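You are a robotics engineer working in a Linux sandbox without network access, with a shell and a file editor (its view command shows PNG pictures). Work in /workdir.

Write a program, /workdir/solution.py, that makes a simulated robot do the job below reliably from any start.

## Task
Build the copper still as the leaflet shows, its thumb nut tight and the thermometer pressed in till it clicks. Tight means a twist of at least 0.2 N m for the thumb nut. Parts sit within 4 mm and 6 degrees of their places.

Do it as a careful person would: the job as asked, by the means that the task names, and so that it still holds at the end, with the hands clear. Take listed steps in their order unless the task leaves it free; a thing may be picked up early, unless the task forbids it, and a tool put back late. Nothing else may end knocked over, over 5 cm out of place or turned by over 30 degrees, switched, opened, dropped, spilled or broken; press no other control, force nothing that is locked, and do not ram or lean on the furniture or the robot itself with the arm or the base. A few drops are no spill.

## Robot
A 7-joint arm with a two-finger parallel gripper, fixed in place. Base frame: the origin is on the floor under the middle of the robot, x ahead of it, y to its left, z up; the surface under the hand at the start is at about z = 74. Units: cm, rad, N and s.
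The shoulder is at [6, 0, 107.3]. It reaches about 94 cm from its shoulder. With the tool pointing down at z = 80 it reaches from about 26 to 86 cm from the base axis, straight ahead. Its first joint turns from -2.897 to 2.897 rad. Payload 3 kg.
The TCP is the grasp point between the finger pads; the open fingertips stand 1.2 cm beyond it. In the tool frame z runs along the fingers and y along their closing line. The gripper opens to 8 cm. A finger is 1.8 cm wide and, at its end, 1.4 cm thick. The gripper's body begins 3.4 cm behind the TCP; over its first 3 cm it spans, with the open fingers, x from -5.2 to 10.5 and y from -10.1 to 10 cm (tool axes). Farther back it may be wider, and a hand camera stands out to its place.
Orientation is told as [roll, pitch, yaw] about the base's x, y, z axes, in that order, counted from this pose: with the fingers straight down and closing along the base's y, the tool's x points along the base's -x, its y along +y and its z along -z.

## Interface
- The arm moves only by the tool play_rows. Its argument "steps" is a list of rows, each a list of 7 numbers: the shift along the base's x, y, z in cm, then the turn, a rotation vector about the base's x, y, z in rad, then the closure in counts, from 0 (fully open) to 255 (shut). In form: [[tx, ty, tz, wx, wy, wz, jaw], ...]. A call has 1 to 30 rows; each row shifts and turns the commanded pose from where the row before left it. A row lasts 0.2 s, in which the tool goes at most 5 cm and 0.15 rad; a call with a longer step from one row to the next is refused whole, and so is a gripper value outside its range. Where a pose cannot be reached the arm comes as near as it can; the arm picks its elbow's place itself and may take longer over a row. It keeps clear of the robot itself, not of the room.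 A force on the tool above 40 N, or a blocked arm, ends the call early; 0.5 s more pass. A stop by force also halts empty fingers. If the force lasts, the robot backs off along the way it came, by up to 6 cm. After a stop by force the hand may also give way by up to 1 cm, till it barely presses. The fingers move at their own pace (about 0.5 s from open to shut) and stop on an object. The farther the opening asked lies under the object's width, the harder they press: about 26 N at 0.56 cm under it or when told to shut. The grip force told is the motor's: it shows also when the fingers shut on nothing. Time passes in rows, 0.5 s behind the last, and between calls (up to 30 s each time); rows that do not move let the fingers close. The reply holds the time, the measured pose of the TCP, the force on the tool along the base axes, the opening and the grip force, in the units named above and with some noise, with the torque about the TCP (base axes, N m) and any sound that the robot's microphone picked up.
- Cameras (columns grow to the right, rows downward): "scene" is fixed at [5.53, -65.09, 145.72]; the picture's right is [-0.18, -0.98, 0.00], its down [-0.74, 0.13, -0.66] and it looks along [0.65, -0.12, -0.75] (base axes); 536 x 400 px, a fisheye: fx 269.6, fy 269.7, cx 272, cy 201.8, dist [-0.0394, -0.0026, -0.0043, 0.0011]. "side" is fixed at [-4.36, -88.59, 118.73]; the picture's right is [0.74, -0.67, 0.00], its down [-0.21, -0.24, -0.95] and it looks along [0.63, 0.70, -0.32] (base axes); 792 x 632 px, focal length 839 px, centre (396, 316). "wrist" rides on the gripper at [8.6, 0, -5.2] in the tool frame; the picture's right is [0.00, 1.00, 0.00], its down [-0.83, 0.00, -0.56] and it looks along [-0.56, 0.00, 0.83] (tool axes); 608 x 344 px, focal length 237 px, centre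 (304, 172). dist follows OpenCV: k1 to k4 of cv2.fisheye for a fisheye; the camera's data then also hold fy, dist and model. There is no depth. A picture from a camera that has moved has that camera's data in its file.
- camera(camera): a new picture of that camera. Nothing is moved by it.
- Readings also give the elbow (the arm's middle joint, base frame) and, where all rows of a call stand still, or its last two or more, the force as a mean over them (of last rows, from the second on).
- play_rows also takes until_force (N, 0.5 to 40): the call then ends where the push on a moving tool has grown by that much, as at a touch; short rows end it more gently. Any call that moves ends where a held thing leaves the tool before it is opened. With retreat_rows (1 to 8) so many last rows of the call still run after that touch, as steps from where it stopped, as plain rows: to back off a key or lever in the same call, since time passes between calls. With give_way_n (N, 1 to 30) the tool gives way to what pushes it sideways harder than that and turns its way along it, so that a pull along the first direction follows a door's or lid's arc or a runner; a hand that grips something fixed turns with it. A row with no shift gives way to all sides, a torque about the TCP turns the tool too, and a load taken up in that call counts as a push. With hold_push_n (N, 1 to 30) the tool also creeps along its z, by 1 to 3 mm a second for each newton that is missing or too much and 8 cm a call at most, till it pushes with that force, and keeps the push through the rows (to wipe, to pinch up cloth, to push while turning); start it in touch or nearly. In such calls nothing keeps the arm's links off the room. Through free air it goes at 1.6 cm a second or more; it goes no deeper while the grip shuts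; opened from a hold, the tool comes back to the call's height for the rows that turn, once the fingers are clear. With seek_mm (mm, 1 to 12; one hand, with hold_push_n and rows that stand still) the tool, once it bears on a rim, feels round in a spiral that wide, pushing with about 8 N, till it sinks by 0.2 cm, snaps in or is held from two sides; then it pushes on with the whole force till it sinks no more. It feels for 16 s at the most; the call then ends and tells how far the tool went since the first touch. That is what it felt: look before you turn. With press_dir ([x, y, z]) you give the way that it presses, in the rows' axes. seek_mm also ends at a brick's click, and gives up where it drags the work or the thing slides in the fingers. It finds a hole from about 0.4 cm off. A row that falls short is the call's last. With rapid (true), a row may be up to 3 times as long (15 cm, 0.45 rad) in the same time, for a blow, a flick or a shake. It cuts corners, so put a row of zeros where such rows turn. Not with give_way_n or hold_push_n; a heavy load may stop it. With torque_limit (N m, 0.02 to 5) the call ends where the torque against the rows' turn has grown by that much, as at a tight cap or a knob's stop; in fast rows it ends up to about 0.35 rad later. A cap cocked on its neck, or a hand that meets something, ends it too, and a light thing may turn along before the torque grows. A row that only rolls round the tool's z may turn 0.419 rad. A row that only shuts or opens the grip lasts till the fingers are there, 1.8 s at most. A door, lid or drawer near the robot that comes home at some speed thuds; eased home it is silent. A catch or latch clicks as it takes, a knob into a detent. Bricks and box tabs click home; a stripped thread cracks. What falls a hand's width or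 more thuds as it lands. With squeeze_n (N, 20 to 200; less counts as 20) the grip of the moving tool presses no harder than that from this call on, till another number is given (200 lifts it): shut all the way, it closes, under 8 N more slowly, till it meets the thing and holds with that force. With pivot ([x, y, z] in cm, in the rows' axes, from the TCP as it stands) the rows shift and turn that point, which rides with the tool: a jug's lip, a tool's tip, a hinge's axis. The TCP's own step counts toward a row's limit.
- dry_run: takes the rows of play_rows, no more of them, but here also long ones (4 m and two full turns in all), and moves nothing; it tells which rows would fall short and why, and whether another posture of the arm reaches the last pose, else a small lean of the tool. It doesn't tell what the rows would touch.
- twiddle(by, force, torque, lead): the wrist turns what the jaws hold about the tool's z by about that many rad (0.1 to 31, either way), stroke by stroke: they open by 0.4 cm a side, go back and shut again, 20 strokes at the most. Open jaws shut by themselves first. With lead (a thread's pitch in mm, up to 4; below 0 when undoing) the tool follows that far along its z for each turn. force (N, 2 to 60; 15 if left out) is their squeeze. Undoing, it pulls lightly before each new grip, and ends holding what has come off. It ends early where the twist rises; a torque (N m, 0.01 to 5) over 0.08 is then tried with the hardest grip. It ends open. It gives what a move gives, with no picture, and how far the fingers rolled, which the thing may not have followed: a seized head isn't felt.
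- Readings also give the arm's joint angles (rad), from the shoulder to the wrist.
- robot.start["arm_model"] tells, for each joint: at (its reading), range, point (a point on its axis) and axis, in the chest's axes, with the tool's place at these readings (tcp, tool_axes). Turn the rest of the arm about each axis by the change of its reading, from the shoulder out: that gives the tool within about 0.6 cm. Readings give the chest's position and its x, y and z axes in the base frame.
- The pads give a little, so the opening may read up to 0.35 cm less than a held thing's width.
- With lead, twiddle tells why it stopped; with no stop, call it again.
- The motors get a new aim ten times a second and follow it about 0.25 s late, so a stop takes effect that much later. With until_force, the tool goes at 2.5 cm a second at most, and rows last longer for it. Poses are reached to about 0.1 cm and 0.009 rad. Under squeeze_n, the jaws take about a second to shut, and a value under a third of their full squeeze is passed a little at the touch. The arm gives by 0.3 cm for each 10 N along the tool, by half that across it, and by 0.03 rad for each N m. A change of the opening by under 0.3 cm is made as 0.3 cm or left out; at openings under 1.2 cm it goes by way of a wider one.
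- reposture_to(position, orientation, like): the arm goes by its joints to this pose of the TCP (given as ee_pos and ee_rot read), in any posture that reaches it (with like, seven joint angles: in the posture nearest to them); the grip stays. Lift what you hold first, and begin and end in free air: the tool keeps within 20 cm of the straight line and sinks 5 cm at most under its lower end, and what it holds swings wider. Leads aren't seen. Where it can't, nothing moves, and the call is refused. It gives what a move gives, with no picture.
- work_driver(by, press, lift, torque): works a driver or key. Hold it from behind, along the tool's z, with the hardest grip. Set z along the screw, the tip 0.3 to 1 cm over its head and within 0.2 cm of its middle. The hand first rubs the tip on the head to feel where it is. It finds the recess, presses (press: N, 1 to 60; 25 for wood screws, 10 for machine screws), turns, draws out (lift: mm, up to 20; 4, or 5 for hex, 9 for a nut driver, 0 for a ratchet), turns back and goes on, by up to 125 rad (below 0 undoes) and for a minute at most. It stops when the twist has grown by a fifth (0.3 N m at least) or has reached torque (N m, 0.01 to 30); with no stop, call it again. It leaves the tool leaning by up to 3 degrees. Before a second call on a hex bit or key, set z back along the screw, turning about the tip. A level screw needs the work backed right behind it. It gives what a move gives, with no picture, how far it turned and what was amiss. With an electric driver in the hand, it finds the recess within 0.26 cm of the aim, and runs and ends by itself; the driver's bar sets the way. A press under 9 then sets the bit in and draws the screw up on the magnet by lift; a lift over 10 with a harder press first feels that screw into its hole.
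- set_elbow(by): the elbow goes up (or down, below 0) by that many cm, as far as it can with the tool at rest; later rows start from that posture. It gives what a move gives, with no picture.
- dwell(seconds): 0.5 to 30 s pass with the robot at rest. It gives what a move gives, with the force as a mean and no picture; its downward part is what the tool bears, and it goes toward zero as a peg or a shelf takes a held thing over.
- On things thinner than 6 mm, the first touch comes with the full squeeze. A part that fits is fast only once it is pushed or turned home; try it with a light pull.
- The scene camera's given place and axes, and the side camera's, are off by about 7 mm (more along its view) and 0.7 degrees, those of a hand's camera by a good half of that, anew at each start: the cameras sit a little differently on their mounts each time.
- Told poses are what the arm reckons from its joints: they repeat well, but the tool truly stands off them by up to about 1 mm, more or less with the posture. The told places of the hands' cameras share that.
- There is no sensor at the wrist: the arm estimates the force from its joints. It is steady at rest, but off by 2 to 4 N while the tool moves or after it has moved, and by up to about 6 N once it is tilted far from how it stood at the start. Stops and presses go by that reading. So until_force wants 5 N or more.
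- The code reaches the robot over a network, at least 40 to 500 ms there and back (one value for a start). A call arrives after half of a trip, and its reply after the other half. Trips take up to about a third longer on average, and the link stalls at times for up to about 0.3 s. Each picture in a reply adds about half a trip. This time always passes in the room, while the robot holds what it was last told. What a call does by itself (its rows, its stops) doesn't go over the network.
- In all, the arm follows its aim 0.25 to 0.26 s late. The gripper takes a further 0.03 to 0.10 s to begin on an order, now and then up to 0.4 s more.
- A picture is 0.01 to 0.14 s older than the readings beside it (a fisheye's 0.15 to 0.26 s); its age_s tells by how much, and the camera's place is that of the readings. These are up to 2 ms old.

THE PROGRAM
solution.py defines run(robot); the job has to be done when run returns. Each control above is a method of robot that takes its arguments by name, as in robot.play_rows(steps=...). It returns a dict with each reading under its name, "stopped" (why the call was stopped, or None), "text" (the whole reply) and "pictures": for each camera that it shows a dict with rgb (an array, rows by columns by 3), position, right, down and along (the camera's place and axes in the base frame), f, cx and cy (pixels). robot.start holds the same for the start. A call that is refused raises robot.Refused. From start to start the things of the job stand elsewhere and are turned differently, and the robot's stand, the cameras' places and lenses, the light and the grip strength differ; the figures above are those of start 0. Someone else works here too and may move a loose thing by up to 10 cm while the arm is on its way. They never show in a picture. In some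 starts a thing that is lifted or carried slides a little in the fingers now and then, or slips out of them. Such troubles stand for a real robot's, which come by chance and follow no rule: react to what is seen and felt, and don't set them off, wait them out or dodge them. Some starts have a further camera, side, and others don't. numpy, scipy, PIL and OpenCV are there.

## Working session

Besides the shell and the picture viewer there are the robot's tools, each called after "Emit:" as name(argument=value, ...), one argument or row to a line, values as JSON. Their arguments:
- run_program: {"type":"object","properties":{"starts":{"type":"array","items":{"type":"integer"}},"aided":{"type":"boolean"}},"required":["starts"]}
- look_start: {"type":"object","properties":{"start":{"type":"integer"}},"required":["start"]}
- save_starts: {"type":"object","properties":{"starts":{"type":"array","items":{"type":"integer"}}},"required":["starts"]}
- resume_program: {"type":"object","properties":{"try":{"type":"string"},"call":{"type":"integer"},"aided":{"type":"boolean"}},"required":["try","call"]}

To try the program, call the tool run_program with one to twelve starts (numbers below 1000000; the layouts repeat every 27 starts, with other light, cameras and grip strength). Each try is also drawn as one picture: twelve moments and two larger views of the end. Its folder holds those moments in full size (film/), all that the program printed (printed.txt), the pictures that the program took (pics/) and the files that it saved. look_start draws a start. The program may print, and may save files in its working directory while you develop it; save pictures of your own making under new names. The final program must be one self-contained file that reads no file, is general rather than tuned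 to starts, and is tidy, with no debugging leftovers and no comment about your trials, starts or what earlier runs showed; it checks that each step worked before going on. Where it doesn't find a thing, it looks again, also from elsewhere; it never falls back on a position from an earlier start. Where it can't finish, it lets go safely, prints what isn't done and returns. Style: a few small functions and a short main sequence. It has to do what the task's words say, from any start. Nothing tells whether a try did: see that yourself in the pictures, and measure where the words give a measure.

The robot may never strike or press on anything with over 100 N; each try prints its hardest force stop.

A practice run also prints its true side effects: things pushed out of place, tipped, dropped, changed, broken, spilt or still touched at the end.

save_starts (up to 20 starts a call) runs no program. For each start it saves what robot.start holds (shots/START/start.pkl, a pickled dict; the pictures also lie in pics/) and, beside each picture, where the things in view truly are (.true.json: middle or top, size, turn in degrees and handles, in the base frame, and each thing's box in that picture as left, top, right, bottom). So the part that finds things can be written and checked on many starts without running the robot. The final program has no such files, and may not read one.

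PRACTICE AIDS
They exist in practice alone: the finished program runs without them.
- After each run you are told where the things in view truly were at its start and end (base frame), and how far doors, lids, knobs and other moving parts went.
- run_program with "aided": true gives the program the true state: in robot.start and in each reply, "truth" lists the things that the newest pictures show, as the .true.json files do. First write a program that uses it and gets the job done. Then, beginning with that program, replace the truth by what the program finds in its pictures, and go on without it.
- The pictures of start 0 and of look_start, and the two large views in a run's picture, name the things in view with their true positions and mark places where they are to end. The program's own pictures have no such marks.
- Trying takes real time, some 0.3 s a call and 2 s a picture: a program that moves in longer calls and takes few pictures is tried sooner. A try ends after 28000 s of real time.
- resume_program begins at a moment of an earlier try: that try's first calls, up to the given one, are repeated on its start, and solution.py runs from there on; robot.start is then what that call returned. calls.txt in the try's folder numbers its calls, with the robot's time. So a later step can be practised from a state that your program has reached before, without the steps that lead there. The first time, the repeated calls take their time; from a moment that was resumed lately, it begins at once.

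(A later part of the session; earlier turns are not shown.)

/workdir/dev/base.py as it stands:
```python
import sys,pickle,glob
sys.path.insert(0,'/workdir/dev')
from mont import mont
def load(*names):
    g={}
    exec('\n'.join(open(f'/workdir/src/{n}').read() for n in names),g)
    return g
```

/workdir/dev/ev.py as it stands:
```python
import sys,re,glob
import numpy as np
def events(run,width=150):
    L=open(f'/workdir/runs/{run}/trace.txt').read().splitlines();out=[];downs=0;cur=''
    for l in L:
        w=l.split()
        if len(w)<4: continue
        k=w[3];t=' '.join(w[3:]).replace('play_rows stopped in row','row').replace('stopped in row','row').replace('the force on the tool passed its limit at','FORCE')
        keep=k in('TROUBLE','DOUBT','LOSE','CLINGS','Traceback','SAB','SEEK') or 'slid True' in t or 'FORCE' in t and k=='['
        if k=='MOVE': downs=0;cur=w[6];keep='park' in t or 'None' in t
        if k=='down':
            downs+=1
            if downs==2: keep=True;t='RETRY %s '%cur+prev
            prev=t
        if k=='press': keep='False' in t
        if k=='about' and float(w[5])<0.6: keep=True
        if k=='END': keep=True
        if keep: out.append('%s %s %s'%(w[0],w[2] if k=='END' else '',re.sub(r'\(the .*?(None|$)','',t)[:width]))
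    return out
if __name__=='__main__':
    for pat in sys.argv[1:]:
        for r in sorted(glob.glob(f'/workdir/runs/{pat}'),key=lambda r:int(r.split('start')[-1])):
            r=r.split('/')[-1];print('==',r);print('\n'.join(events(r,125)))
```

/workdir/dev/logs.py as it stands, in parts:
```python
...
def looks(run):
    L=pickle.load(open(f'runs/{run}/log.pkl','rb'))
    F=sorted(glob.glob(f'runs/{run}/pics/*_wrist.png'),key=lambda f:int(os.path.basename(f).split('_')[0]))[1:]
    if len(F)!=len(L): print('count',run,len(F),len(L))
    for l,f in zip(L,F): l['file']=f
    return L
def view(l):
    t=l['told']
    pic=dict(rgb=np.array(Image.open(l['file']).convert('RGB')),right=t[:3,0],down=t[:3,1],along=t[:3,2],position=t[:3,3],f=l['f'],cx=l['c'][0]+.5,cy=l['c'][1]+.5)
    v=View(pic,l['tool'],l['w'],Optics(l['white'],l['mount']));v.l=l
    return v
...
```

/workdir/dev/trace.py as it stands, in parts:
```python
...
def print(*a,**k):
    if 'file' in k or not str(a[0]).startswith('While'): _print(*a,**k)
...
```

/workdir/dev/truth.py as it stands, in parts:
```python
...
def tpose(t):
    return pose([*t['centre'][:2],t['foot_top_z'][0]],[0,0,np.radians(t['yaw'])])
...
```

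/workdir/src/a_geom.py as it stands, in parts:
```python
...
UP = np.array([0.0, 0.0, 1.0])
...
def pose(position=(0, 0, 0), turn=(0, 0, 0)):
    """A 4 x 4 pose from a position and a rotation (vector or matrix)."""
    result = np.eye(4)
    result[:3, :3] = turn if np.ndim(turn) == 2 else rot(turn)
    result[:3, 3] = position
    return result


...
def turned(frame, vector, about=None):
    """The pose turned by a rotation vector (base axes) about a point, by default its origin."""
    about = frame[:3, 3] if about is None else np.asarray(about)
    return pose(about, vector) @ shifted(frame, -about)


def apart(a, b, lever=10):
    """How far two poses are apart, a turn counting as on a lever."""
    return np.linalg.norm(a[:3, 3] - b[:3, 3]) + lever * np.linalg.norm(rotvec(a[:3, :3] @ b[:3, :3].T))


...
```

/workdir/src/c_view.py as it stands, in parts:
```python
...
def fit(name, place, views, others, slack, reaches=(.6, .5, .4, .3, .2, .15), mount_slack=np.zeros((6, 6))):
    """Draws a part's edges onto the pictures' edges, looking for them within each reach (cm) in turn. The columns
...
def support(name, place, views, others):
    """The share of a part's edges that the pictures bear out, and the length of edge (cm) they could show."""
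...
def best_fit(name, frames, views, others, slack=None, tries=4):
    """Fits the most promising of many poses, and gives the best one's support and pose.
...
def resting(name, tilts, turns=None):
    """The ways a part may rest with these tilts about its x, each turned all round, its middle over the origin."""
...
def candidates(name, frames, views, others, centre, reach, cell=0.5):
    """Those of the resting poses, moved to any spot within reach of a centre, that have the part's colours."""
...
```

Emit:
run_program(
  starts=[108,114,116,117,120,122,123,124,127,128,132,133],
  aided=true,
)

```text
start 108: the program ran to its end; ended at 1245 s after 734 calls; force stops 0; side effects: none; picture: runs/024_start108/film.png
truly, at the start (base frame, cm): spirit burner middle [69.8, 34.0, 75.7], turned -166.0 degrees; stove ring middle [42.6, 26.8, 76.5], turned 94.0 degrees; boiler pot middle [72.4, 12.3, 77.7], turned -88.0 degrees; seal ring middle [42.2, 8.7, 74.7], turned 59.0 degrees; herb column middle [67.3, 23.7, 77.0], turned 119.0 degrees; lavender basket middle [70.8, -1.4, 77.1], turned -99.0 degrees; onion head middle [79.3, -12.1, 77.9], turned 104.0 degrees; receiver bottle middle [49.2, -44.5, 77.9], turned -117.0 degrees; cooler bracket middle [64.9, -48.5, 76.4], turned -91.0 degrees; cooler jacket middle [50.9, -52.0, 79.9], turned 176.0 degrees; cooling coil middle [82.8, -44.6, 80.6], turned 76.0 degrees; swan neck middle [80.5, -27.8, 76.7], turned -180.0 degrees; thumb nut middle [54.0, -32.6, 74.8], turned 5.0 degrees; thermometer middle [62.6, -40.4, 77.7], turned -91.0 degrees; dial middle [2.0, -47.0, 89.8], turned to 0.0 degrees (shut 0.0, open 355.0); still base middle [56.5, -10.0, 80.6], turned -90.0 degrees
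truly, at the end (base frame, cm): spirit burner middle [55.3, -3.0, 77.5], turned 149.0 degrees; stove ring middle [55.2, -3.0, 78.3], turned 62.0 degrees; boiler pot middle [55.2, -3.0, 83.9], turned -104.0 degrees; seal ring middle [55.1, -2.9, 87.6], turned 43.0 degrees; herb column middle [55.1, -3.0, 90.1], turned 104.0 degrees; lavender basket middle [55.2, -3.0, 91.8], turned -99.0 degrees; onion head middle [55.1, -3.0, 95.8], turned 119.0 degrees; receiver bottle middle [55.3, -17.0, 79.7], turned 34.0 degrees; cooler bracket middle [58.1, -17.0, 85.7], turned -90.0 degrees; cooler jacket middle [55.3, -16.9, 89.8], turned 176.0 degrees; cooling coil middle [55.3, -17.0, 93.2], turned 90.0 degrees; swan neck middle [55.3, -10.0, 101.1], turned -89.0 degrees; thumb nut middle [60.3, -17.0, 86.9], turned -110.0 degrees; thermometer middle [55.1, -3.0, 104.1], turned -106.0 degrees; still base middle [56.5, -10.0, 80.6], turned -90.0 degrees
truly, parts that move: dial turns from 0 (shut) to 355 (open) degrees: 0 at the start, 0 to 0 on the way, 0 at the end
The still is built.

start 114: the program ran to its end; ended at 2418 s after 1215 calls; force stops 0; side effects: none; picture: runs/024_start114/film.png
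truly, at the start (base frame, cm): spirit burner middle [32.9, 17.4, 75.7], turned 12.0 degrees; stove ring middle [69.8, 13.7, 76.5], turned -130.0 degrees; boiler pot middle [76.6, -2.9, 77.7], turned 141.0 degrees; seal ring middle [45.8, 10.0, 74.7], turned 95.0 degrees; herb column middle [55.3, 35.0, 77.0], turned 143.0 degrees; lavender basket middle [68.3, 30.4, 77.1], turned -17.0 degrees; onion head middle [53.5, 20.5, 77.9], turned -100.0 degrees; receiver bottle middle [43.6, -46.0, 77.9], turned 143.0 degrees; cooler bracket middle [64.6, -47.0, 76.4], turned -90.0 degrees; cooler jacket middle [57.3, -28.6, 79.9], turned -6.0 degrees; cooling coil middle [73.9, -20.4, 80.6], turned 101.0 degrees; swan neck middle [73.8, -34.7, 77.1], turned -144.0 degrees; thumb nut middle [50.5, -35.8, 74.8], turned 63.0 degrees; thermometer middle [62.2, -38.9, 77.7], turned -90.0 degrees
truly, at the end (base frame, cm): spirit burner middle [55.3, -2.9, 77.5], turned -32.0 degrees; stove ring middle [55.2, -2.9, 78.3], turned -127.0 degrees; boiler pot middle [55.3, -2.8, 83.9], turned 141.0 degrees; seal ring middle [55.3, -2.8, 87.6], turned -24.0 degrees; herb column middle [55.2, -2.8, 90.1], turned 114.0 degrees; lavender basket middle [55.3, -2.9, 91.8], turned -47.0 degrees; onion head middle [55.2, -2.8, 95.8], turned -131.0 degrees; receiver bottle middle [55.3, -16.9, 79.7], turned 53.0 degrees; cooler bracket middle [58.2, -16.9, 85.7], turned -90.0 degrees; cooler jacket middle [55.4, -16.9, 89.8], turned -6.0 degrees; cooling coil middle [55.4, -16.8, 93.2], turned 102.0 degrees; swan neck middle [61.0, -9.6, 76.3], turned -163.0 degrees; thumb nut middle [60.4, -16.9, 86.9], turned -24.0 degrees; thermometer middle [62.3, -38.9, 77.7], turned -90.0 degrees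; still base middle [56.6, -10.0, 80.6], turned -90.0 degrees; parts board middle [67.2, -40.5, 75.7], turned -90.0 degrees
truly, parts that move: dial turns from 0 (shut) to 355 (open) degrees: 0 at the start, 0 to 0 on the way, 0 at the end
Not done: neck, thermometer

start 116: the program ran to its end; ended at 1472 s after 814 calls; force stops 0; side effects: none; picture: runs/024_start116/film.png
truly, at the start (base frame, cm): spirit burner middle [77.1, 6.9, 75.7], turned -1.0 degrees; stove ring middle [56.2, 27.6, 76.5], turned -95.0 degrees; boiler pot middle [69.2, 30.5, 77.7], turned -98.0 degrees; seal ring middle [58.2, 39.4, 74.7], turned 87.0 degrees; herb column middle [42.1, 39.2, 77.0], turned -11.0 degrees; lavender basket middle [66.0, 0.9, 77.1], turned 125.0 degrees; onion head middle [64.4, 52.4, 77.9], turned 174.0 degrees; receiver bottle middle [33.0, 3.7, 77.9], turned 173.0 degrees; cooler bracket middle [56.4, -29.3, 76.4], turned -88.0 degrees; cooler jacket middle [75.3, -19.5, 79.9], turned 72.0 degrees; cooling coil middle [66.5, -39.7, 80.6], turned 12.0 degrees; swan neck middle [46.2, -34.8, 76.7], turned 98.0 degrees; thumb nut middle [40.2, -32.4, 74.8], turned -116.0 degrees; thermometer middle [53.8, -21.3, 77.7], turned -88.0 degrees; still base middle [51.5, 5.0, 80.6], turned -90.0 degrees
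truly, at the end (base frame, cm): spirit burner middle [50.3, 12.1, 77.5], turned 44.0 degrees; stove ring middle [50.4, 12.2, 78.3], turned -66.0 degrees; boiler pot middle [50.3, 12.1, 83.9], turned -113.0 degrees; seal ring middle [50.3, 12.1, 87.6], turned 57.0 degrees; herb column middle [50.3, 12.1, 90.1], turned -40.0 degrees; lavender basket middle [50.2, 12.1, 91.8], turned 154.0 degrees; onion head middle [50.3, 12.2, 95.8], turned 145.0 degrees; receiver bottle middle [50.3, -1.9, 79.7], turned 8.0 degrees; cooler bracket middle [53.2, -1.9, 85.7], turned -90.0 degrees; cooler jacket middle [50.3, -1.9, 89.8], turned 42.0 degrees; cooling coil middle [50.3, -1.8, 93.2], turned 43.0 degrees; swan neck middle [50.3, 5.2, 101.1], turned -90.0 degrees; thumb nut middle [55.4, -1.9, 86.9], turned -144.0 degrees; thermometer middle [50.3, 12.2, 104.1], turned -16.0 degrees; still base middle [51.6, 5.1, 80.6], turned -90.0 degrees
truly, parts that move: dial turns from 0 (shut) to 355 (open) degrees: 0 at the start, 0 to 0 on the way, 0 at the end
The still is built.

start 117: the program ran to its end; ended at 1912 s after 1107 calls; force stops 0; side effects: none; picture: runs/024_start117/film.png
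truly, at the start (base frame, cm): spirit burner middle [38.2, 21.0, 75.7], turned 102.0 degrees; stove ring middle [56.4, 33.4, 76.5], turned -98.0 degrees; boiler pot middle [68.8, 29.3, 77.7], turned -95.0 degrees; seal ring middle [69.9, 50.9, 74.7], turned -22.0 degrees; herb column middle [45.7, 52.4, 77.0], turned 134.0 degrees; lavender basket middle [54.7, 44.6, 77.1], turned -2.0 degrees; onion head middle [30.7, 40.4, 77.9], turned -15.0 degrees; receiver bottle middle [31.4, 3.4, 77.9], turned -177.0 degrees; cooler bracket middle [61.2, -35.2, 76.4], turned -103.0 degrees; cooler jacket middle [67.4, 5.8, 79.9], turned 12.0 degrees; cooling coil middle [35.5, -36.7, 80.6], turned -167.0 degrees; swan neck middle [43.9, -25.4, 76.7], turned 166.0 degrees; thumb nut middle [76.2, -8.4, 74.8], turned -10.0 degrees; thermometer middle [60.7, -26.8, 77.7], turned -103.0 degrees
truly, at the end (base frame, cm): spirit burner middle [50.3, 12.0, 77.5], turned 84.0 degrees; stove ring middle [50.3, 12.1, 78.3], turned -121.0 degrees; boiler pot middle [50.3, 12.0, 83.9], turned -110.0 degrees; seal ring middle [50.3, 11.9, 87.6], turned -7.0 degrees; herb column middle [50.3, 12.0, 90.1], turned 74.0 degrees; lavender basket middle [50.4, 11.9, 91.8], turned -33.0 degrees; onion head middle [50.3, 11.9, 95.8], turned -60.0 degrees; receiver bottle middle [50.2, -2.0, 79.7], turned 80.0 degrees; cooler bracket middle [53.1, -2.0, 85.7], turned -90.0 degrees; cooler jacket middle [50.3, -2.0, 89.8], turned -33.0 degrees; cooling coil middle [50.3, -2.1, 93.2], turned -122.0 degrees; swan neck middle [36.7, -30.7, 75.0], turned -150.0 degrees; thumb nut middle [55.3, -2.0, 86.9], turned -55.0 degrees; thermometer middle [60.7, -26.8, 77.7], turned -103.0 degrees
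truly, parts that move: dial turns from 0 (shut) to 355 (open) degrees: 0 at the start, 0 to 0 on the way, 0 at the end
Not done: neck, thermometer

start 120: the program ran to its end; ended at 51 s after 40 calls; force stops 0; side effects: none; picture: runs/024_start120/film.png
truly, at the start (base frame, cm): spirit burner middle [77.9, 2.9, 75.7], turned 121.0 degrees; stove ring middle [75.7, 16.5, 76.5], turned 81.0 degrees; boiler pot middle [90.2, 0.1, 77.7], turned -101.0 degrees; seal ring middle [60.5, 28.5, 74.7], turned -142.0 degrees; herb column middle [63.7, 38.7, 77.0], turned 20.0 degrees; lavender basket middle [58.8, 13.6, 77.1], turned -103.0 degrees; onion head middle [77.7, 36.8, 77.9], turned -173.0 degrees; receiver bottle middle [53.9, -24.4, 77.9], turned -26.0 degrees; cooler bracket middle [69.2, -43.3, 76.4], turned -93.0 degrees; cooler jacket middle [58.1, -48.6, 79.9], turned 21.0 degrees; cooling coil middle [85.5, -18.7, 80.6], turned -174.0 degrees; swan neck middle [86.0, -35.3, 76.7], turned -69.0 degrees; thumb nut middle [56.3, -35.2, 74.8], turned 58.0 degrees; thermometer middle [67.3, -35.1, 77.7], turned -93.0 degrees; still base middle [61.5, -5.0, 80.6], turned -90.0 degrees
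truly, at the end (base frame, cm): spirit burner middle [77.9, 2.9, 75.7], turned 121.0 degrees; stove ring middle [75.7, 16.5, 76.5], turned 81.0 degrees; boiler pot middle [90.2, 0.1, 77.7], turned -101.0 degrees; seal ring middle [60.5, 28.5, 74.7], turned -142.0 degrees; herb column middle [63.7, 38.7, 77.0], turned 20.0 degrees; lavender basket middle [58.8, 13.6, 77.1], turned -103.0 degrees; onion head middle [77.7, 36.8, 77.9], turned -173.0 degrees; receiver bottle middle [53.9, -24.4, 77.9], turned -26.0 degrees; cooler bracket middle [69.2, -43.3, 76.4], turned -93.0 degrees; cooler jacket middle [58.1, -48.6, 79.9], turned 21.0 degrees; cooling coil middle [85.5, -18.7, 80.6], turned -174.0 degrees; swan neck middle [86.0, -35.3, 76.7], turned -69.0 degrees; thumb nut middle [56.3, -35.2, 74.8], turned 58.0 degrees; thermometer middle [67.3, -35.1, 77.7], turned -93.0 degrees
truly, parts that move: dial turns from 0 (shut) to 355 (open) degrees: 0 at the start, 0 to 0 on the way, 0 at the end
Giving up: the base of the still was not found
Not done: burner, stove, pot, seal, column, basket, head, bottle, bracket, nut, jacket, coil, neck, thermometer

start 122: the program ran to its end; ended at 1191 s after 699 calls; force stops 0; side effects: none; picture: runs/024_start122/film.png
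truly, at the start (base frame, cm): spirit burner middle [39.7, 41.8, 75.7], turned -11.0 degrees; stove ring middle [64.2, 28.8, 76.5], turned -94.0 degrees; boiler pot middle [74.4, 16.7, 77.7], turned -171.0 degrees; seal ring middle [40.9, 30.9, 74.7], turned -160.0 degrees; herb column middle [57.3, 52.1, 77.0], turned 78.0 degrees; lavender basket middle [55.1, 29.8, 77.1], turned -165.0 degrees; onion head middle [67.0, 42.4, 77.9], turned 66.0 degrees; receiver bottle middle [53.0, -26.5, 77.9], turned 38.0 degrees; cooler bracket middle [65.2, -35.9, 76.4], turned -91.0 degrees; cooler jacket middle [45.4, -19.5, 79.9], turned 179.0 degrees; cooling coil middle [54.0, -16.0, 80.6], turned 123.0 degrees; swan neck middle [73.6, -3.4, 76.7], turned 108.0 degrees; thumb nut middle [85.1, -11.0, 74.8], turned 125.0 degrees; thermometer middle [62.9, -27.8, 77.7], turned -91.0 degrees; still base middle [56.5, 5.0, 80.6], turned -90.0 degrees
truly, at the end (base frame, cm): spirit burner middle [55.2, 11.9, 77.5], turned -72.0 degrees; stove ring middle [55.3, 11.9, 78.3], turned -32.0 degrees; boiler pot middle [55.3, 12.0, 83.9], turned -171.0 degrees; seal ring middle [55.2, 12.0, 87.6], turned 173.0 degrees; herb column middle [55.3, 11.9, 90.1], turned 18.0 degrees; lavender basket middle [55.3, 12.0, 91.8], turned 165.0 degrees; onion head middle [55.3, 12.0, 95.8], turned 51.0 degrees; receiver bottle middle [55.2, -2.1, 79.7], turned -53.0 degrees; cooler bracket middle [58.0, -2.0, 85.7], turned -90.0 degrees; cooler jacket middle [55.3, -2.0, 89.8], turned 133.0 degrees; cooling coil middle [55.3, -2.0, 93.2], turned 123.0 degrees; swan neck middle [55.2, 5.1, 101.1], turned -90.0 degrees; thumb nut middle [60.3, -2.1, 86.9], turned 48.0 degrees; thermometer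 middle [55.2, 12.1, 104.1], turned -16.0 degrees; still base middle [56.5, 5.0, 80.6], turned -90.0 degrees
The still is built.

start 123: the program ran to its end; ended at 1416 s after 711 calls; force stops 0; side effects: none; picture: runs/024_start123/film.png
truly, at the start (base frame, cm): spirit burner middle [77.3, 13.9, 75.7], turned 22.0 degrees; stove ring middle [59.9, 19.9, 76.5], turned 180.0 degrees; boiler pot middle [66.6, 31.3, 77.7], turned -86.0 degrees; seal ring middle [37.8, 38.8, 74.7], turned -151.0 degrees; herb column middle [48.4, 23.8, 77.0], turned -6.0 degrees; lavender basket middle [39.5, 23.1, 77.1], turned -137.0 degrees; onion head middle [56.8, 49.4, 77.9], turned -167.0 degrees; receiver bottle middle [31.6, -3.7, 77.9], turned 113.0 degrees; cooler bracket middle [59.6, -37.0, 76.4], turned -90.0 degrees; cooler jacket middle [74.4, -35.7, 79.9], turned 107.0 degrees; cooling coil middle [71.5, -11.9, 80.6], turned -39.0 degrees; swan neck middle [46.2, -24.2, 76.7], turned 96.0 degrees; thumb nut middle [41.5, -28.3, 74.8], turned -169.0 degrees; thermometer middle [57.2, -28.9, 77.7], turned -90.0 degrees
truly, at the end (base frame, cm): spirit burner middle [50.3, 7.1, 77.5], turned -23.0 degrees; stove ring middle [50.3, 7.0, 78.3], turned 135.0 degrees; boiler pot middle [50.3, 7.1, 83.9], turned -101.0 degrees; seal ring middle [50.4, 7.0, 87.6], turned 165.0 degrees; herb column middle [50.4, 7.0, 90.1], turned -36.0 degrees; lavender basket middle [50.3, 7.0, 91.8], turned -151.0 degrees; onion head middle [50.3, 7.0, 95.8], turned 133.0 degrees; receiver bottle middle [50.3, -6.9, 79.7], turned -7.0 degrees; cooler bracket middle [53.2, -7.0, 85.7], turned -90.0 degrees; cooler jacket middle [50.3, -7.0, 89.8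], turned 92.0 degrees; cooling coil middle [50.3, -6.9, 93.2], turned -24.0 degrees; swan neck middle [50.3, 0.0, 101.1], turned -90.0 degrees; thumb nut middle [55.4, -7.0, 86.9], turned 153.0 degrees; thermometer middle [50.3, 7.0, 104.1], turned -15.0 degrees; still base middle [51.6, 0.0, 80.6], turned -90.0 degrees
The still is built.

start 124: the program ran to its end; ended at 1162 s after 709 calls; force stops 0; side effects: none; picture: runs/024_start124/film.png
truly, at the start (base frame, cm): spirit burner middle [38.7, 6.4, 75.7], turned -79.0 degrees; stove ring middle [61.0, 31.9, 76.5], turned 98.0 degrees; boiler pot middle [74.8, 25.0, 77.7], turned -90.0 degrees; seal ring middle [43.4, 38.6, 74.7], turned 30.0 degrees; herb column middle [71.2, 1.3, 77.0], turned 151.0 degrees; lavender basket middle [58.6, 19.8, 77.1], turned 138.0 degrees; onion head middle [47.3, 28.6, 77.9], turned -178.0 degrees; receiver bottle middle [79.0, -21.8, 77.9], turned -134.0 degrees; cooler bracket middle [60.6, -36.3, 76.4], turned -90.0 degrees; cooler jacket middle [83.3, -2.4, 79.9], turned 51.0 degrees; cooling coil middle [34.7, -7.2, 80.6], turned 65.0 degrees; swan neck middle [54.1, -45.0, 76.7], turned -25.0 degrees; thumb nut middle [46.7, -32.5, 74.8], turned -142.0 degrees; thermometer middle [58.2, -28.2, 77.7], turned -90.0 degrees; still base middle [56.5, 0.0, 80.6], turned -90.0 degrees
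truly, at the end (base frame, cm): spirit burner middle [55.3, 6.9, 77.5], turned -64.0 degrees; stove ring middle [55.4, 7.0, 78.3], turned 53.0 degrees; boiler pot middle [55.4, 7.1, 83.9], turned -90.0 degrees; seal ring middle [55.3, 7.1, 87.6], turned -45.0 degrees; herb column middle [55.4, 7.0, 90.1], turned 150.0 degrees; lavender basket middle [55.4, 7.1, 91.8], turned 138.0 degrees; onion head middle [55.4, 7.0, 95.8], turned 167.0 degrees; receiver bottle middle [55.2, -7.0, 79.7], turned -73.0 degrees; cooler bracket middle [58.2, -7.1, 85.7], turned -90.0 degrees; cooler jacket middle [55.3, -7.0, 89.8], turned 10.0 degrees; cooling coil middle [55.2, -7.0, 93.2], turned 64.0 degrees; swan neck middle [55.3, 0.0, 101.1], turned -91.0 degrees; thumb nut middle [60.3, -7.0, 86.9], turned -154.0 degrees; thermometer middle [55.5, 7.0, 104.1], turned -16.0 degrees; still base middle [56.5, 0.0, 80.6], turned -90.0 degrees
truly, parts that move: dial turns from 0 (shut) to 355 (open) degrees: 0 at the start, 0 to 0 on the way, 0 at the end
The still is built.

start 127: the program ran to its end; ended at 1407 s after 706 calls; force stops 0; side effects: none; picture: runs/024_start127/film.png
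truly, at the start (base frame, cm): spirit burner middle [59.0, 34.9, 75.7], turned 36.0 degrees; stove ring middle [57.9, 13.1, 76.5], turned 158.0 degrees; boiler pot middle [72.4, -1.9, 77.7], turned 46.0 degrees; seal ring middle [40.2, 16.8, 74.7], turned -103.0 degrees; herb column middle [34.3, 30.0, 77.0], turned -84.0 degrees; lavender basket middle [65.2, 24.2, 77.1], turned 1.0 degrees; onion head middle [70.3, 35.0, 77.9], turned -15.0 degrees; receiver bottle middle [79.4, -14.3, 77.9], turned 7.0 degrees; cooler bracket middle [59.1, -44.3, 76.4], turned -97.0 degrees; cooler jacket middle [76.2, -34.2, 79.9], turned -99.0 degrees; cooling coil middle [69.9, -19.0, 80.6], turned 171.0 degrees; swan neck middle [45.9, -48.6, 76.7], turned -105.0 degrees; thumb nut middle [59.3, -54.0, 74.8], turned 156.0 degrees; thermometer middle [57.7, -36.0, 77.7], turned -97.0 degrees; still base middle [51.5, -10.0, 80.6], turned -90.0 degrees; parts board middle [62.3, -38.2, 75.7], turned -97.0 degrees
truly, at the end (base frame, cm): spirit burner middle [50.3, -3.0, 77.5], turned 36.0 degrees; stove ring middle [50.4, -3.0, 78.3], turned 159.0 degrees; boiler pot middle [50.3, -3.0, 83.9], turned 45.0 degrees; seal ring middle [50.3, -3.1, 87.6], turned -134.0 degrees; herb column middle [50.3, -3.1, 90.1], turned -128.0 degrees; lavender basket middle [50.4, -3.0, 91.8], turned -15.0 degrees; onion head middle [50.3, -3.0, 95.8], turned -45.0 degrees; receiver bottle middle [50.4, -16.9, 79.7], turned -113.0 degrees; cooler bracket middle [53.2, -16.9, 85.7], turned -90.0 degrees; cooler jacket middle [50.3, -17.0, 89.8], turned -113.0 degrees; cooling coil middle [50.4, -17.0, 93.2], turned 170.0 degrees; swan neck middle [50.4, -9.9, 101.1], turned -90.0 degrees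; thumb nut middle [55.4, -17.0, 86.9], turned -152.0 degrees; thermometer middle [50.3, -2.9, 104.1], turned -105.0 degrees; still base middle [51.5, -10.0, 80.6], turned -90.0 degrees
The still is built.

start 128: the program ran to its end; ended at 1214 s after 688 calls; force stops 0; side effects: none; picture: runs/024_start128/film.png
truly, at the start (base frame, cm): spirit burner middle [70.7, 4.9, 75.7], turned -53.0 degrees; stove ring middle [55.6, 21.9, 76.5], turned -162.0 degrees; boiler pot middle [74.8, 21.0, 77.7], turned -84.0 degrees; seal ring middle [48.7, 33.5, 74.7], turned -105.0 degrees; herb column middle [58.1, 38.7, 77.0], turned -46.0 degrees; lavender basket middle [69.5, 35.0, 77.1], turned -156.0 degrees; onion head middle [89.7, -5.4, 77.9], turned -54.0 degrees; receiver bottle middle [80.0, -8.9, 77.9], turned 76.0 degrees; cooler bracket middle [70.0, -41.2, 76.4], turned -80.0 degrees; cooler jacket middle [54.6, -25.7, 79.9], turned 143.0 degrees; cooling coil middle [70.4, -12.3, 80.6], turned 164.0 degrees; swan neck middle [33.9, -26.1, 76.7], turned -64.0 degrees; thumb nut middle [35.2, -23.6, 74.8], turned 111.0 degrees; thermometer middle [66.3, -33.6, 77.7], turned -80.0 degrees; still base middle [56.5, -5.0, 80.6], turned -90.0 degrees; parts board middle [71.3, -34.4, 75.7], turned -80.0 degrees
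truly, at the end (base frame, cm): spirit burner middle [55.2, 2.0, 77.5], turned -38.0 degrees; stove ring middle [55.3, 2.1, 78.3], turned -177.0 degrees; boiler pot middle [55.2, 2.0, 83.9], turned -99.0 degrees; seal ring middle [55.3, 2.1, 87.6], turned -131.0 degrees; herb column middle [55.3, 2.1, 90.1], turned -76.0 degrees; lavender basket middle [55.3, 2.1, 91.8], turned 175.0 degrees; onion head middle [55.2, 2.1, 95.8], turned -43.0 degrees; receiver bottle middle [55.3, -11.9, 79.7], turned -119.0 degrees; cooler bracket middle [58.2, -12.0, 85.7], turned -90.0 degrees; cooler jacket middle [55.3, -12.0, 89.8], turned 143.0 degrees; cooling coil middle [55.2, -11.9, 93.2], turned 165.0 degrees; swan neck middle [55.2, -4.9, 101.1], turned -90.0 degrees; thumb nut middle [60.3, -12.0, 86.9], turned 70.0 degrees; thermometer middle [55.2, 2.1, 104.1], turned 0.0 degrees; still base middle [56.5, -5.0, 80.6], turned -90.0 degrees
truly, parts that move: dial turns from 0 (shut) to 355 (open) degrees: 0 at the start, 0 to 0 on the way, 0 at the end
The still is built.

start 132: the program ran to its end; ended at 1599 s after 860 calls; force stops 0; side effects: none; picture: runs/024_start132/film.png
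truly, at the start (base frame, cm): spirit burner middle [88.1, 18.9, 75.7], turned 60.0 degrees; stove ring middle [81.5, 7.6, 76.5], turned 85.0 degrees; boiler pot middle [77.8, 31.4, 77.7], turned -119.0 degrees; seal ring middle [41.6, 32.3, 74.7], turned -26.0 degrees; herb column middle [44.6, 14.6, 77.0], turned -32.0 degrees; lavender basket middle [50.3, 45.2, 77.1], turned -173.0 degrees; onion head middle [63.4, 35.3, 77.9], turned 96.0 degrees; receiver bottle middle [44.1, -10.0, 77.9], turned 82.0 degrees; cooler bracket middle [74.7, -33.8, 76.4], turned -94.0 degrees; cooler jacket middle [76.3, -5.0, 79.9], turned -51.0 degrees; cooling coil middle [60.0, -15.0, 80.6], turned 27.0 degrees; swan neck middle [54.6, -35.1, 76.7], turned -26.0 degrees; thumb nut middle [58.9, -27.3, 74.8], turned -177.0 degrees; thermometer middle [72.9, -25.5, 77.7], turned -94.0 degrees; still base middle [61.5, 5.0, 80.6], turned -90.0 degrees; dial middle [7.0, -32.0, 89.8], turned to 0.0 degrees (shut 0.0, open 355.0)
truly, at the end (base frame, cm): spirit burner middle [60.3, 12.0, 77.5], turned 60.0 degrees; stove ring middle [60.2, 12.0, 78.3], turned 79.0 degrees; boiler pot middle [60.3, 12.0, 83.9], turned -133.0 degrees; seal ring middle [60.3, 11.9, 87.6], turned -70.0 degrees; herb column middle [60.3, 12.0, 90.1], turned -45.0 degrees; lavender basket middle [60.4, 12.0, 91.8], turned 156.0 degrees; onion head middle [60.4, 12.0, 95.8], turned 82.0 degrees; receiver bottle middle [60.2, -2.1, 79.7], turned 142.0 degrees; cooler bracket middle [63.1, -2.1, 85.7], turned -90.0 degrees; cooler jacket middle [60.3, -2.1, 89.8], turned -113.0 degrees; cooling coil middle [60.2, -2.1, 93.2], turned 29.0 degrees; swan neck middle [60.3, 5.0, 101.1], turned -91.0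 degrees; thumb nut middle [65.3, -2.1, 86.9], turned -83.0 degrees; thermometer middle [60.4, 12.0, 104.1], turned -30.0 degrees; still base middle [61.5, 4.9, 80.6], turned -90.0 degrees
truly, parts that move: dial turns from 0 (shut) to 355 (open) degrees: 0 at the start, 0 to 0 on the way, 0 at the end
The still is built.

start 133: the program ran to its end; ended at 1170 s after 712 calls; force stops 0; side effects: none; picture: runs/024_start133/film.png
truly, at the start (base frame, cm): spirit burner middle [62.4, 29.9, 75.7], turned -62.0 degrees; stove ring middle [46.1, 39.3, 76.5], turned -111.0 degrees; boiler pot middle [74.3, 28.4, 77.7], turned -76.0 degrees; seal ring middle [35.7, 11.2, 74.7], turned -165.0 degrees; herb column middle [52.8, 27.1, 77.0], turned -110.0 degrees; lavender basket middle [73.1, 16.4, 77.1], turned -168.0 degrees; onion head middle [70.3, 45.7, 77.9], turned 142.0 degrees; receiver bottle middle [41.4, 1.6, 77.9], turned 131.0 degrees; cooler bracket middle [70.6, -33.8, 76.4], turned -87.0 degrees; cooler jacket middle [75.4, 1.5, 79.9], turned 58.0 degrees; cooling coil middle [39.7, -9.2, 80.6], turned 129.0 degrees; swan neck middle [78.1, -8.1, 76.7], turned -4.0 degrees; thumb nut middle [57.7, -19.4, 74.8], turned 75.0 degrees; thermometer middle [67.9, -25.9, 77.7], turned -87.0 degrees; still base middle [56.5, 5.0, 80.6], turned -90.0 degrees
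truly, at the end (base frame, cm): spirit burner middle [55.3, 12.0, 77.5], turned -62.0 degrees; stove ring middle [55.2, 12.0, 78.3], turned -129.0 degrees; boiler pot middle [55.3, 12.0, 83.9], turned -91.0 degrees; seal ring middle [55.3, 12.0, 87.6], turned -120.0 degrees; herb column middle [55.3, 12.0, 90.1], turned -109.0 degrees; lavender basket middle [55.3, 12.0, 91.8], turned 146.0 degrees; onion head middle [55.3, 12.0, 95.8], turned 126.0 degrees; receiver bottle middle [55.2, -2.0, 79.7], turned 41.0 degrees; cooler bracket middle [58.1, -2.0, 85.7], turned -90.0 degrees; cooler jacket middle [55.3, -2.1, 89.8], turned 29.0 degrees; cooling coil middle [55.4, -2.1, 93.2], turned 129.0 degrees; swan neck middle [55.4, 5.0, 101.1], turned -90.0 degrees; thumb nut middle [60.3, -2.0, 86.9], turned 34.0 degrees; thermometer middle [55.3, 12.0, 104.2], turned -15.0 degrees; still base middle [56.5, 5.0, 80.6], turned -90.0 degrees
The still is built.
```

```bash
cd /workdir && python dev/ev.py '024_*' | cut -c1-150 | awk '{k=$2$3$4$5$6$7; if(k==p){n++; if(n<2)print}else{n=0;print}; p=k}' | head -120
```

```text
== 024_start108
237  SEEK column [-0.22 0.02 -0.04] it sank and bears again, or is held from two sides;
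431  TROUBLE the grip on the nut is 0.0 cm wide
734 82c END []
== 024_start114
94  about board 0.55 3 [ 66.9 -40.38 74.04] err [-0.1 0.12 0.04] tilt 0/0 yaw -90/-90.0 False
532  SEEK nut [ 0.02 -0.11 0.61] it sank and bears again, or is held from two sides;
595  DOUBT thermometer err [-0.6 -7.81 -2.2 ] tilt 0/0
613  about thermometer 0.20 3 [ 62.34 -46.95 73.72] err [ 0.12 -8.27 -2.5 ] tilt 9/0 seat [-16.99 -16.55 -4.48]
736  about neck 0.20 3 [55.09 -9.42 97.89] err [-5.91 0.17 24.29] tilt 0/71 yaw -89/-163.0 seat [-0.11 0.28 -0.51]
736  LOSE neck inspect
756  about neck 0.00 3 False False
785  about neck 0.00 3 False False
815  about neck 0.34 3 [ 69.83 -37.92 75.12] err [ 7.87 -28.75 1.3 ] tilt 23/71 yaw 93/-163.0 seat [ 14.63 -28.23 -23.28]
815  TROUBLE the neck was not found
841  about neck 0.00 3 False False
870  about neck 0.33 3 [ 68.3 -41.65 80.83] err [ 7.79 -32.54 1.93] tilt 165/71 yaw 88/-163.0 seat [ 13.1 -31.95 -17.57]
898  about neck 0.32 3 [ 70.73 -40.06 74.54] err [ 8.2 -29.74 0.35] tilt 39/71 yaw 77/-163.0 seat [ 15.53 -30.36 -23.86]
898  TROUBLE the neck was not found
925  about neck 0.00 3 False False
954  about neck 0.54 3 [ 61.68 -12.06 75.97] err [-0.06 0.07 0.26] tilt 78/71 yaw -162/-163.0 seat [ 6.48 -2.36 -22.43]
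984  about neck 0.34 3 [ 73.15 -42.42 74.79] err [ 10.05 -32.98 0.18] tilt 51/71 yaw -92/-163.0 seat [ 17.95 -32.72 -23.61]
984  TROUBLE the neck was not found
1010  about neck 0.00 3 False False
1039  about neck 0.49 3 [ 61.61 -11.93 75.69] err [-0.11 0.19 0.04] tilt 76/71 yaw -162/-163.0 seat [ 6.41 -2.23 -22.71]
1069  about neck 0.25 3 [ 71.21 -42.26 75.12] err [ 8.23 -31.9 0.48] tilt 52/71 yaw -109/-163.0 seat [ 16.01 -32.56 -23.28]
1069  TROUBLE the neck was not found
1095  MOVE neck -> None None
1095  TROUBLE the neck cannot be reached
1108  MOVE neck -> None None
1108  TROUBLE the neck cannot be reached
1122  MOVE neck -> None None
1122  TROUBLE the neck cannot be reached
1135  MOVE neck -> None None
1135  TROUBLE the neck cannot be reached
1148  MOVE neck -> None None
1148  TROUBLE the neck cannot be reached
1161  MOVE neck -> None None
1161  TROUBLE the neck cannot be reached
1174  MOVE neck -> None None
1174  TROUBLE the neck cannot be reached
1187  MOVE neck -> None None
1187  TROUBLE the neck cannot be reached
1200  MOVE neck -> None None
1200  TROUBLE the neck cannot be reached
1215 265c END ['neck', 'thermometer']
== 024_start116
75  about board 0.59 3 [ 58.76 -22.69 74.05] err [0.11 0.11 0.05] tilt 2/0 yaw -88/-88.0 False
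552  SEEK nut [ 0.03 -0.07 0.59] it sank and bears again, or is held from two sides;
564  DOUBT thermometer err [-0.2 -8.05 -2.2 ] tilt 0/0
575  about thermometer 0.28 3 [ 47.26 -41.49 79.47] err [ -6.54 -20.73 3.2 ] tilt 17/0 seat [0.06 0.16 1.27]
814 92c END []
== 024_start117
65  TROUBLE row 8: the held thing left the tool; the commanded pose is now the measured one
65  LOSE burner recover
158  slid True err [-0.05 -0.03 0.14] tilt 5/5
309  LOSE basket line_up
309  TROUBLE not everything is where it was
441  slid True err [0.03 0.04 0.08] tilt 0/0
487  slid True err [-0.03 -0. 0.05] tilt 3/4 yaw -90/-90.0
714  TROUBLE row 3: the held thing left the tool; the commanded pose is now the measured one
714  LOSE neck recover
738  MOVE neck -> neck park
781  MOVE neck -> neck park
1107 193c END ['neck', 'thermometer']
== 024_start120
40  TROUBLE the base of the still was not found
40 7c END ['burner', 'stove', 'pot', 'seal', 'column', 'basket', 'head', 'bottle', 'bracket', 'nut', 'jacket', 'coil', 'neck', 'the
== 024_start122
699 83c END []
== 024_start123
711 77c END []
== 024_start124
158  slid True err [-0.1 -0.02 0.06] tilt 4/4
677  slid True err [ 0.05 0.03 -0.02] tilt 0/0
709 75c END []
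== 024_start127
409  SEEK bracket [-0.07 0.01 0.01] it sank and bears again, or is held from two sides;
706 71c END []
== 024_start128
228  SEEK column [ 0.17 -0.07 0.31] it sank and bears again, or is held from two sides;
688 77c END []
== 024_start132
208  LOSE column line_up
208  TROUBLE not everything is where it was
474  SEEK nut [0.07 0.01 0.63] it sank and bears again, or is held from two sides;
650  TROUBLE row 9: the held thing left the tool; the commanded pose is now the measured one
650  LOSE neck recover
675  MOVE neck -> neck park
749  SEEK neck [-0.05 -0.04 -0.01] the held thing left the tool; the commanded pose is
749  TROUBLE the neck slipped out
749  LOSE neck recover
774  about neck 0.00 3 False False
860 119c END []
== 024_start133
409  slid True err [-0.02 -0.02 0.05] tilt 5/4 yaw -90/-90.0
712 83c END []
```

```bash
cd /workdir && cat > /tmp/a.py <<'E'
import sys;sys.path.insert(0,'/workdir/dev')
from logs import *
L=looks('024_start120')
ims=[]
for l in L:
    v=view(l)
    frames = candidates("base", resting("base", [0]), [v], {}, v.tool[:3, 3], 55, 1.0)
    s,p = best_fit("base", frames, [v], {}, np.diag([1, 1, .5, 0, 0, .05]))
    print(l['call'],v.tool[:3,3],l['white'],len(frames),'%.2f'%s,p is not None and p[:3,3], '%.2f'%support('base',fit('base',pose([61.5,-5,74],[0,0,-np.pi/2]),[v],{},np.diag([1, 1, .5, 0, 0, .05])),[v],{})[0])
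    ims.append(cv2.imread(l['file'])[::-1,::-1])
cv2.imwrite('/tmp/v.png',np.vstack([np.hstack(ims[:2]),np.hstack(ims[2:4])]))
E
export OMP_NUM_THREADS=1 OPENBLAS_NUM_THREADS=1; python /tmp/a.py
```

```text
4 [ 45.89  -2.98 111.97] [222. 219. 211.] 2963 0.65 [61.68 -4.9  73.97] 0.91
8 [ 37.19 -24.99 112.01] [222. 219. 211.] 70577 0.61 [61.11 -5.07 73.94] 0.88
12 [ 17.68 -38.27 112.  ] [222. 219. 211.] 76632 0.48 [ 13.79 -24.08  73.87] 0.87
16 [ 40.58  20.07 112.01] [222. 219. 211.] 5291 0.57 [61.27 -4.83 74.15] 0.56
20 [ 23.2   36.09 112.  ] [222. 219. 211.] 21051 0.45 [19.78 18.09 74.24] 0.72
24 [ 60.86  -4.14 112.03] [222. 219. 211.] 3683 0.61 [61.65 -4.84 74.08] 0.88
28 [ 48.95 -34.33 111.97] [222. 219. 211.] 12269 0.63 [61.75 -5.21 74.13] 0.69
32 [ 22.04 -52.63 112.02] [222. 219. 211.] 78093 0.35 [ 22.93 -68.51  74.09] 0.00
36 [ 53.56  27.59 112.01] [222. 219. 211.] 8488 0.56 [60.83 -4.36 74.09] 0.56
40 [ 29.68  49.65 111.98] [222. 219. 211.] 20 0.24 [71.66 68.64 74.06] 0.00
```

View /tmp/v.png

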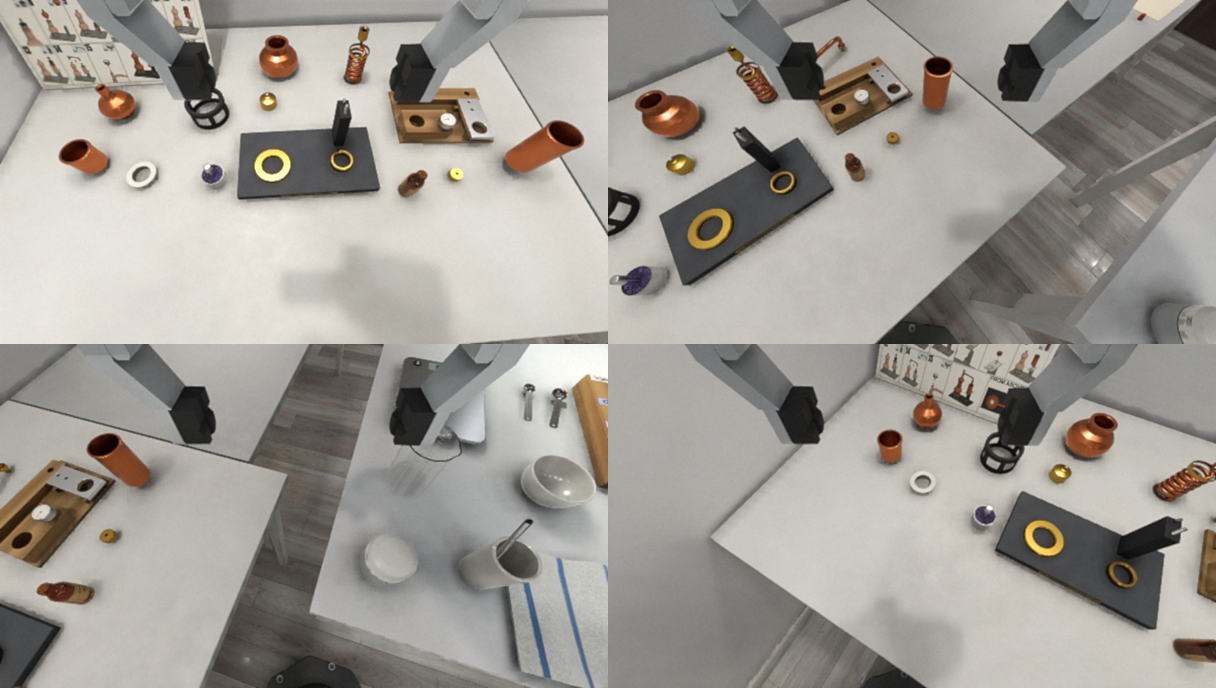

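```bash
cd /workdir && cat > dev/t_base.py <<'E'
from logs import *
S=np.diag([1, 1, .5, 0, 0, .05])
for r in sorted(glob.glob('runs/02[24]*/log.pkl')):
    run=r.split('/')[1];L=looks(run)
    T=[l['truth']['base'] for l in L if 'base' in l['truth']][0]
    o=[]
    for l in [l for l in L if l['by'][0] in('find_base','survey')][:7]:
        v=view(l);v.optics.mount=np.zeros(6)
        frames = candidates("base", resting("base", [0]), [v], {}, v.tool[:3, 3], 55, 1.0)
        s,p = best_fit("base", frames, [v], {}, S)
        if p is None: o.append('-');continue
        ways=[fit('base',turned(p,a*UP),[v],{},S,np.geomspace(1.5,.15,12)) for a in (0,np.pi)]
        ss=[support('base',w,[v],{})[0] for w in ways];q=ways[np.argmax(ss)]
        ok=lambda p:'' if apart(p,tpose(T))<2.5 else 'F' if np.linalg.norm(p[:2,3]-T['centre'][:2])<2 else 'X'
        o.append('%.2f%s>%.2f%s'%(s,ok(p),max(ss),ok(q)))
    print(run[9:],' '.join(o),flush=True)
E
export OMP_NUM_THREADS=1 OPENBLAS_NUM_THREADS=1; python dev/t_base.py
```

```text
1 0.58X>0.58X 0.92>0.93 0.91>0.89 0.91>0.92 0.91>0.94 0.78>0.90 0.86>0.87
10 0.90>0.90 0.53>0.85 0.88>0.87 0.89>0.89 0.78>0.80 0.83>0.83 0.81>0.81
11 0.91>0.91 0.90>0.90 0.93>0.93 0.87>0.91 0.91>0.91 0.88>0.86 0.70>0.78
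17 0.86>0.85 0.94>0.94 0.89>0.93 0.77>0.92 0.28X>0.27X 0.54>0.81 0.66>0.81
18 0.92>0.92 0.55X>0.55X 0.93>0.93 0.91>0.91 0.78>0.78 0.86>0.84 0.82>0.81
2 0.64>0.88 0.34X>0.32X 0.38X>0.41X 0.91>0.91 0.64>0.88 0.65>0.92 0.86>0.88
21 0.66>0.93 0.90>0.91 0.67>0.91 0.94>0.94 0.92>0.91 0.96>0.96 0.91>0.91
22 0.77>0.90 0.91>0.91 0.91>0.91 0.91>0.91 0.93>0.93 0.59>0.85 0.87>0.86
23 0.79>0.91 0.66>0.81 0.85>0.92 0.91>0.93 0.63>0.82 0.81>0.82 0.24X>0.27X
3 0.76>0.91 0.92>0.94 0.95>0.95 0.93>0.94 - 0.86>0.87 0.85>0.84
4 0.79>0.91 0.90>0.90 0.64>0.92 0.91>0.91 0.30X>0.33X 0.81>0.83 0.74>0.82
5 0.79>0.92 0.73>0.88 0.62>0.75 0.91>0.89 0.38X>0.36X 0.75>0.87 0.66>0.85
108 0.92>0.91 0.94>0.94 0.94>0.94 0.94>0.94 0.30X>0.30X 0.72>0.87 0.67>0.82
114 0.51>0.64 0.55>0.90 0.44>0.89 0.50X>0.60X 0.29X>0.32X 0.31X>0.34X 0.85>0.83
116 0.69>0.90 0.86>0.80 0.65>0.83 0.66>0.91 0.60>0.88 0.28X>0.28X 0.51>0.83
117 0.56X>0.52X 0.78>0.89 0.87>0.87 0.79>0.91 0.92>0.91 0.34X>0.47X 0.74>0.84
120 0.65>0.91 0.61>0.87 0.48X>0.53X 0.57>0.86 0.45X>0.46X 0.61>0.86 0.63>0.70
122 0.92>0.92 0.80>0.85 0.93>0.93 0.58>0.90 0.59>0.82 0.75>0.78 0.48X>0.47X
123 0.88>0.90 0.89>0.88 0.76>0.93 0.61>0.93 0.36X>0.34X 0.88>0.84 -
124 0.69>0.90 0.61>0.91 0.89>0.89 0.90>0.91 0.93>0.93 0.91>0.91 0.90>0.88
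127 0.91>0.91 0.68>0.92 0.64>0.92 0.93>0.93 0.33X>0.35X 0.47>0.52 0.76>0.84
128 0.87>0.88 0.85>0.83 0.88>0.88 0.52>0.92 0.24X>0.25X 0.58>0.84 0.72>0.82
132 0.86>0.87 0.88>0.87 0.91>0.91 0.91>0.93 0.63>0.86 0.83>0.80 0.64>0.64
133 0.92>0.91 0.88>0.88 0.66>0.91 0.91>0.91 0.72>0.90 0.79>0.77 0.51X>0.50X
```

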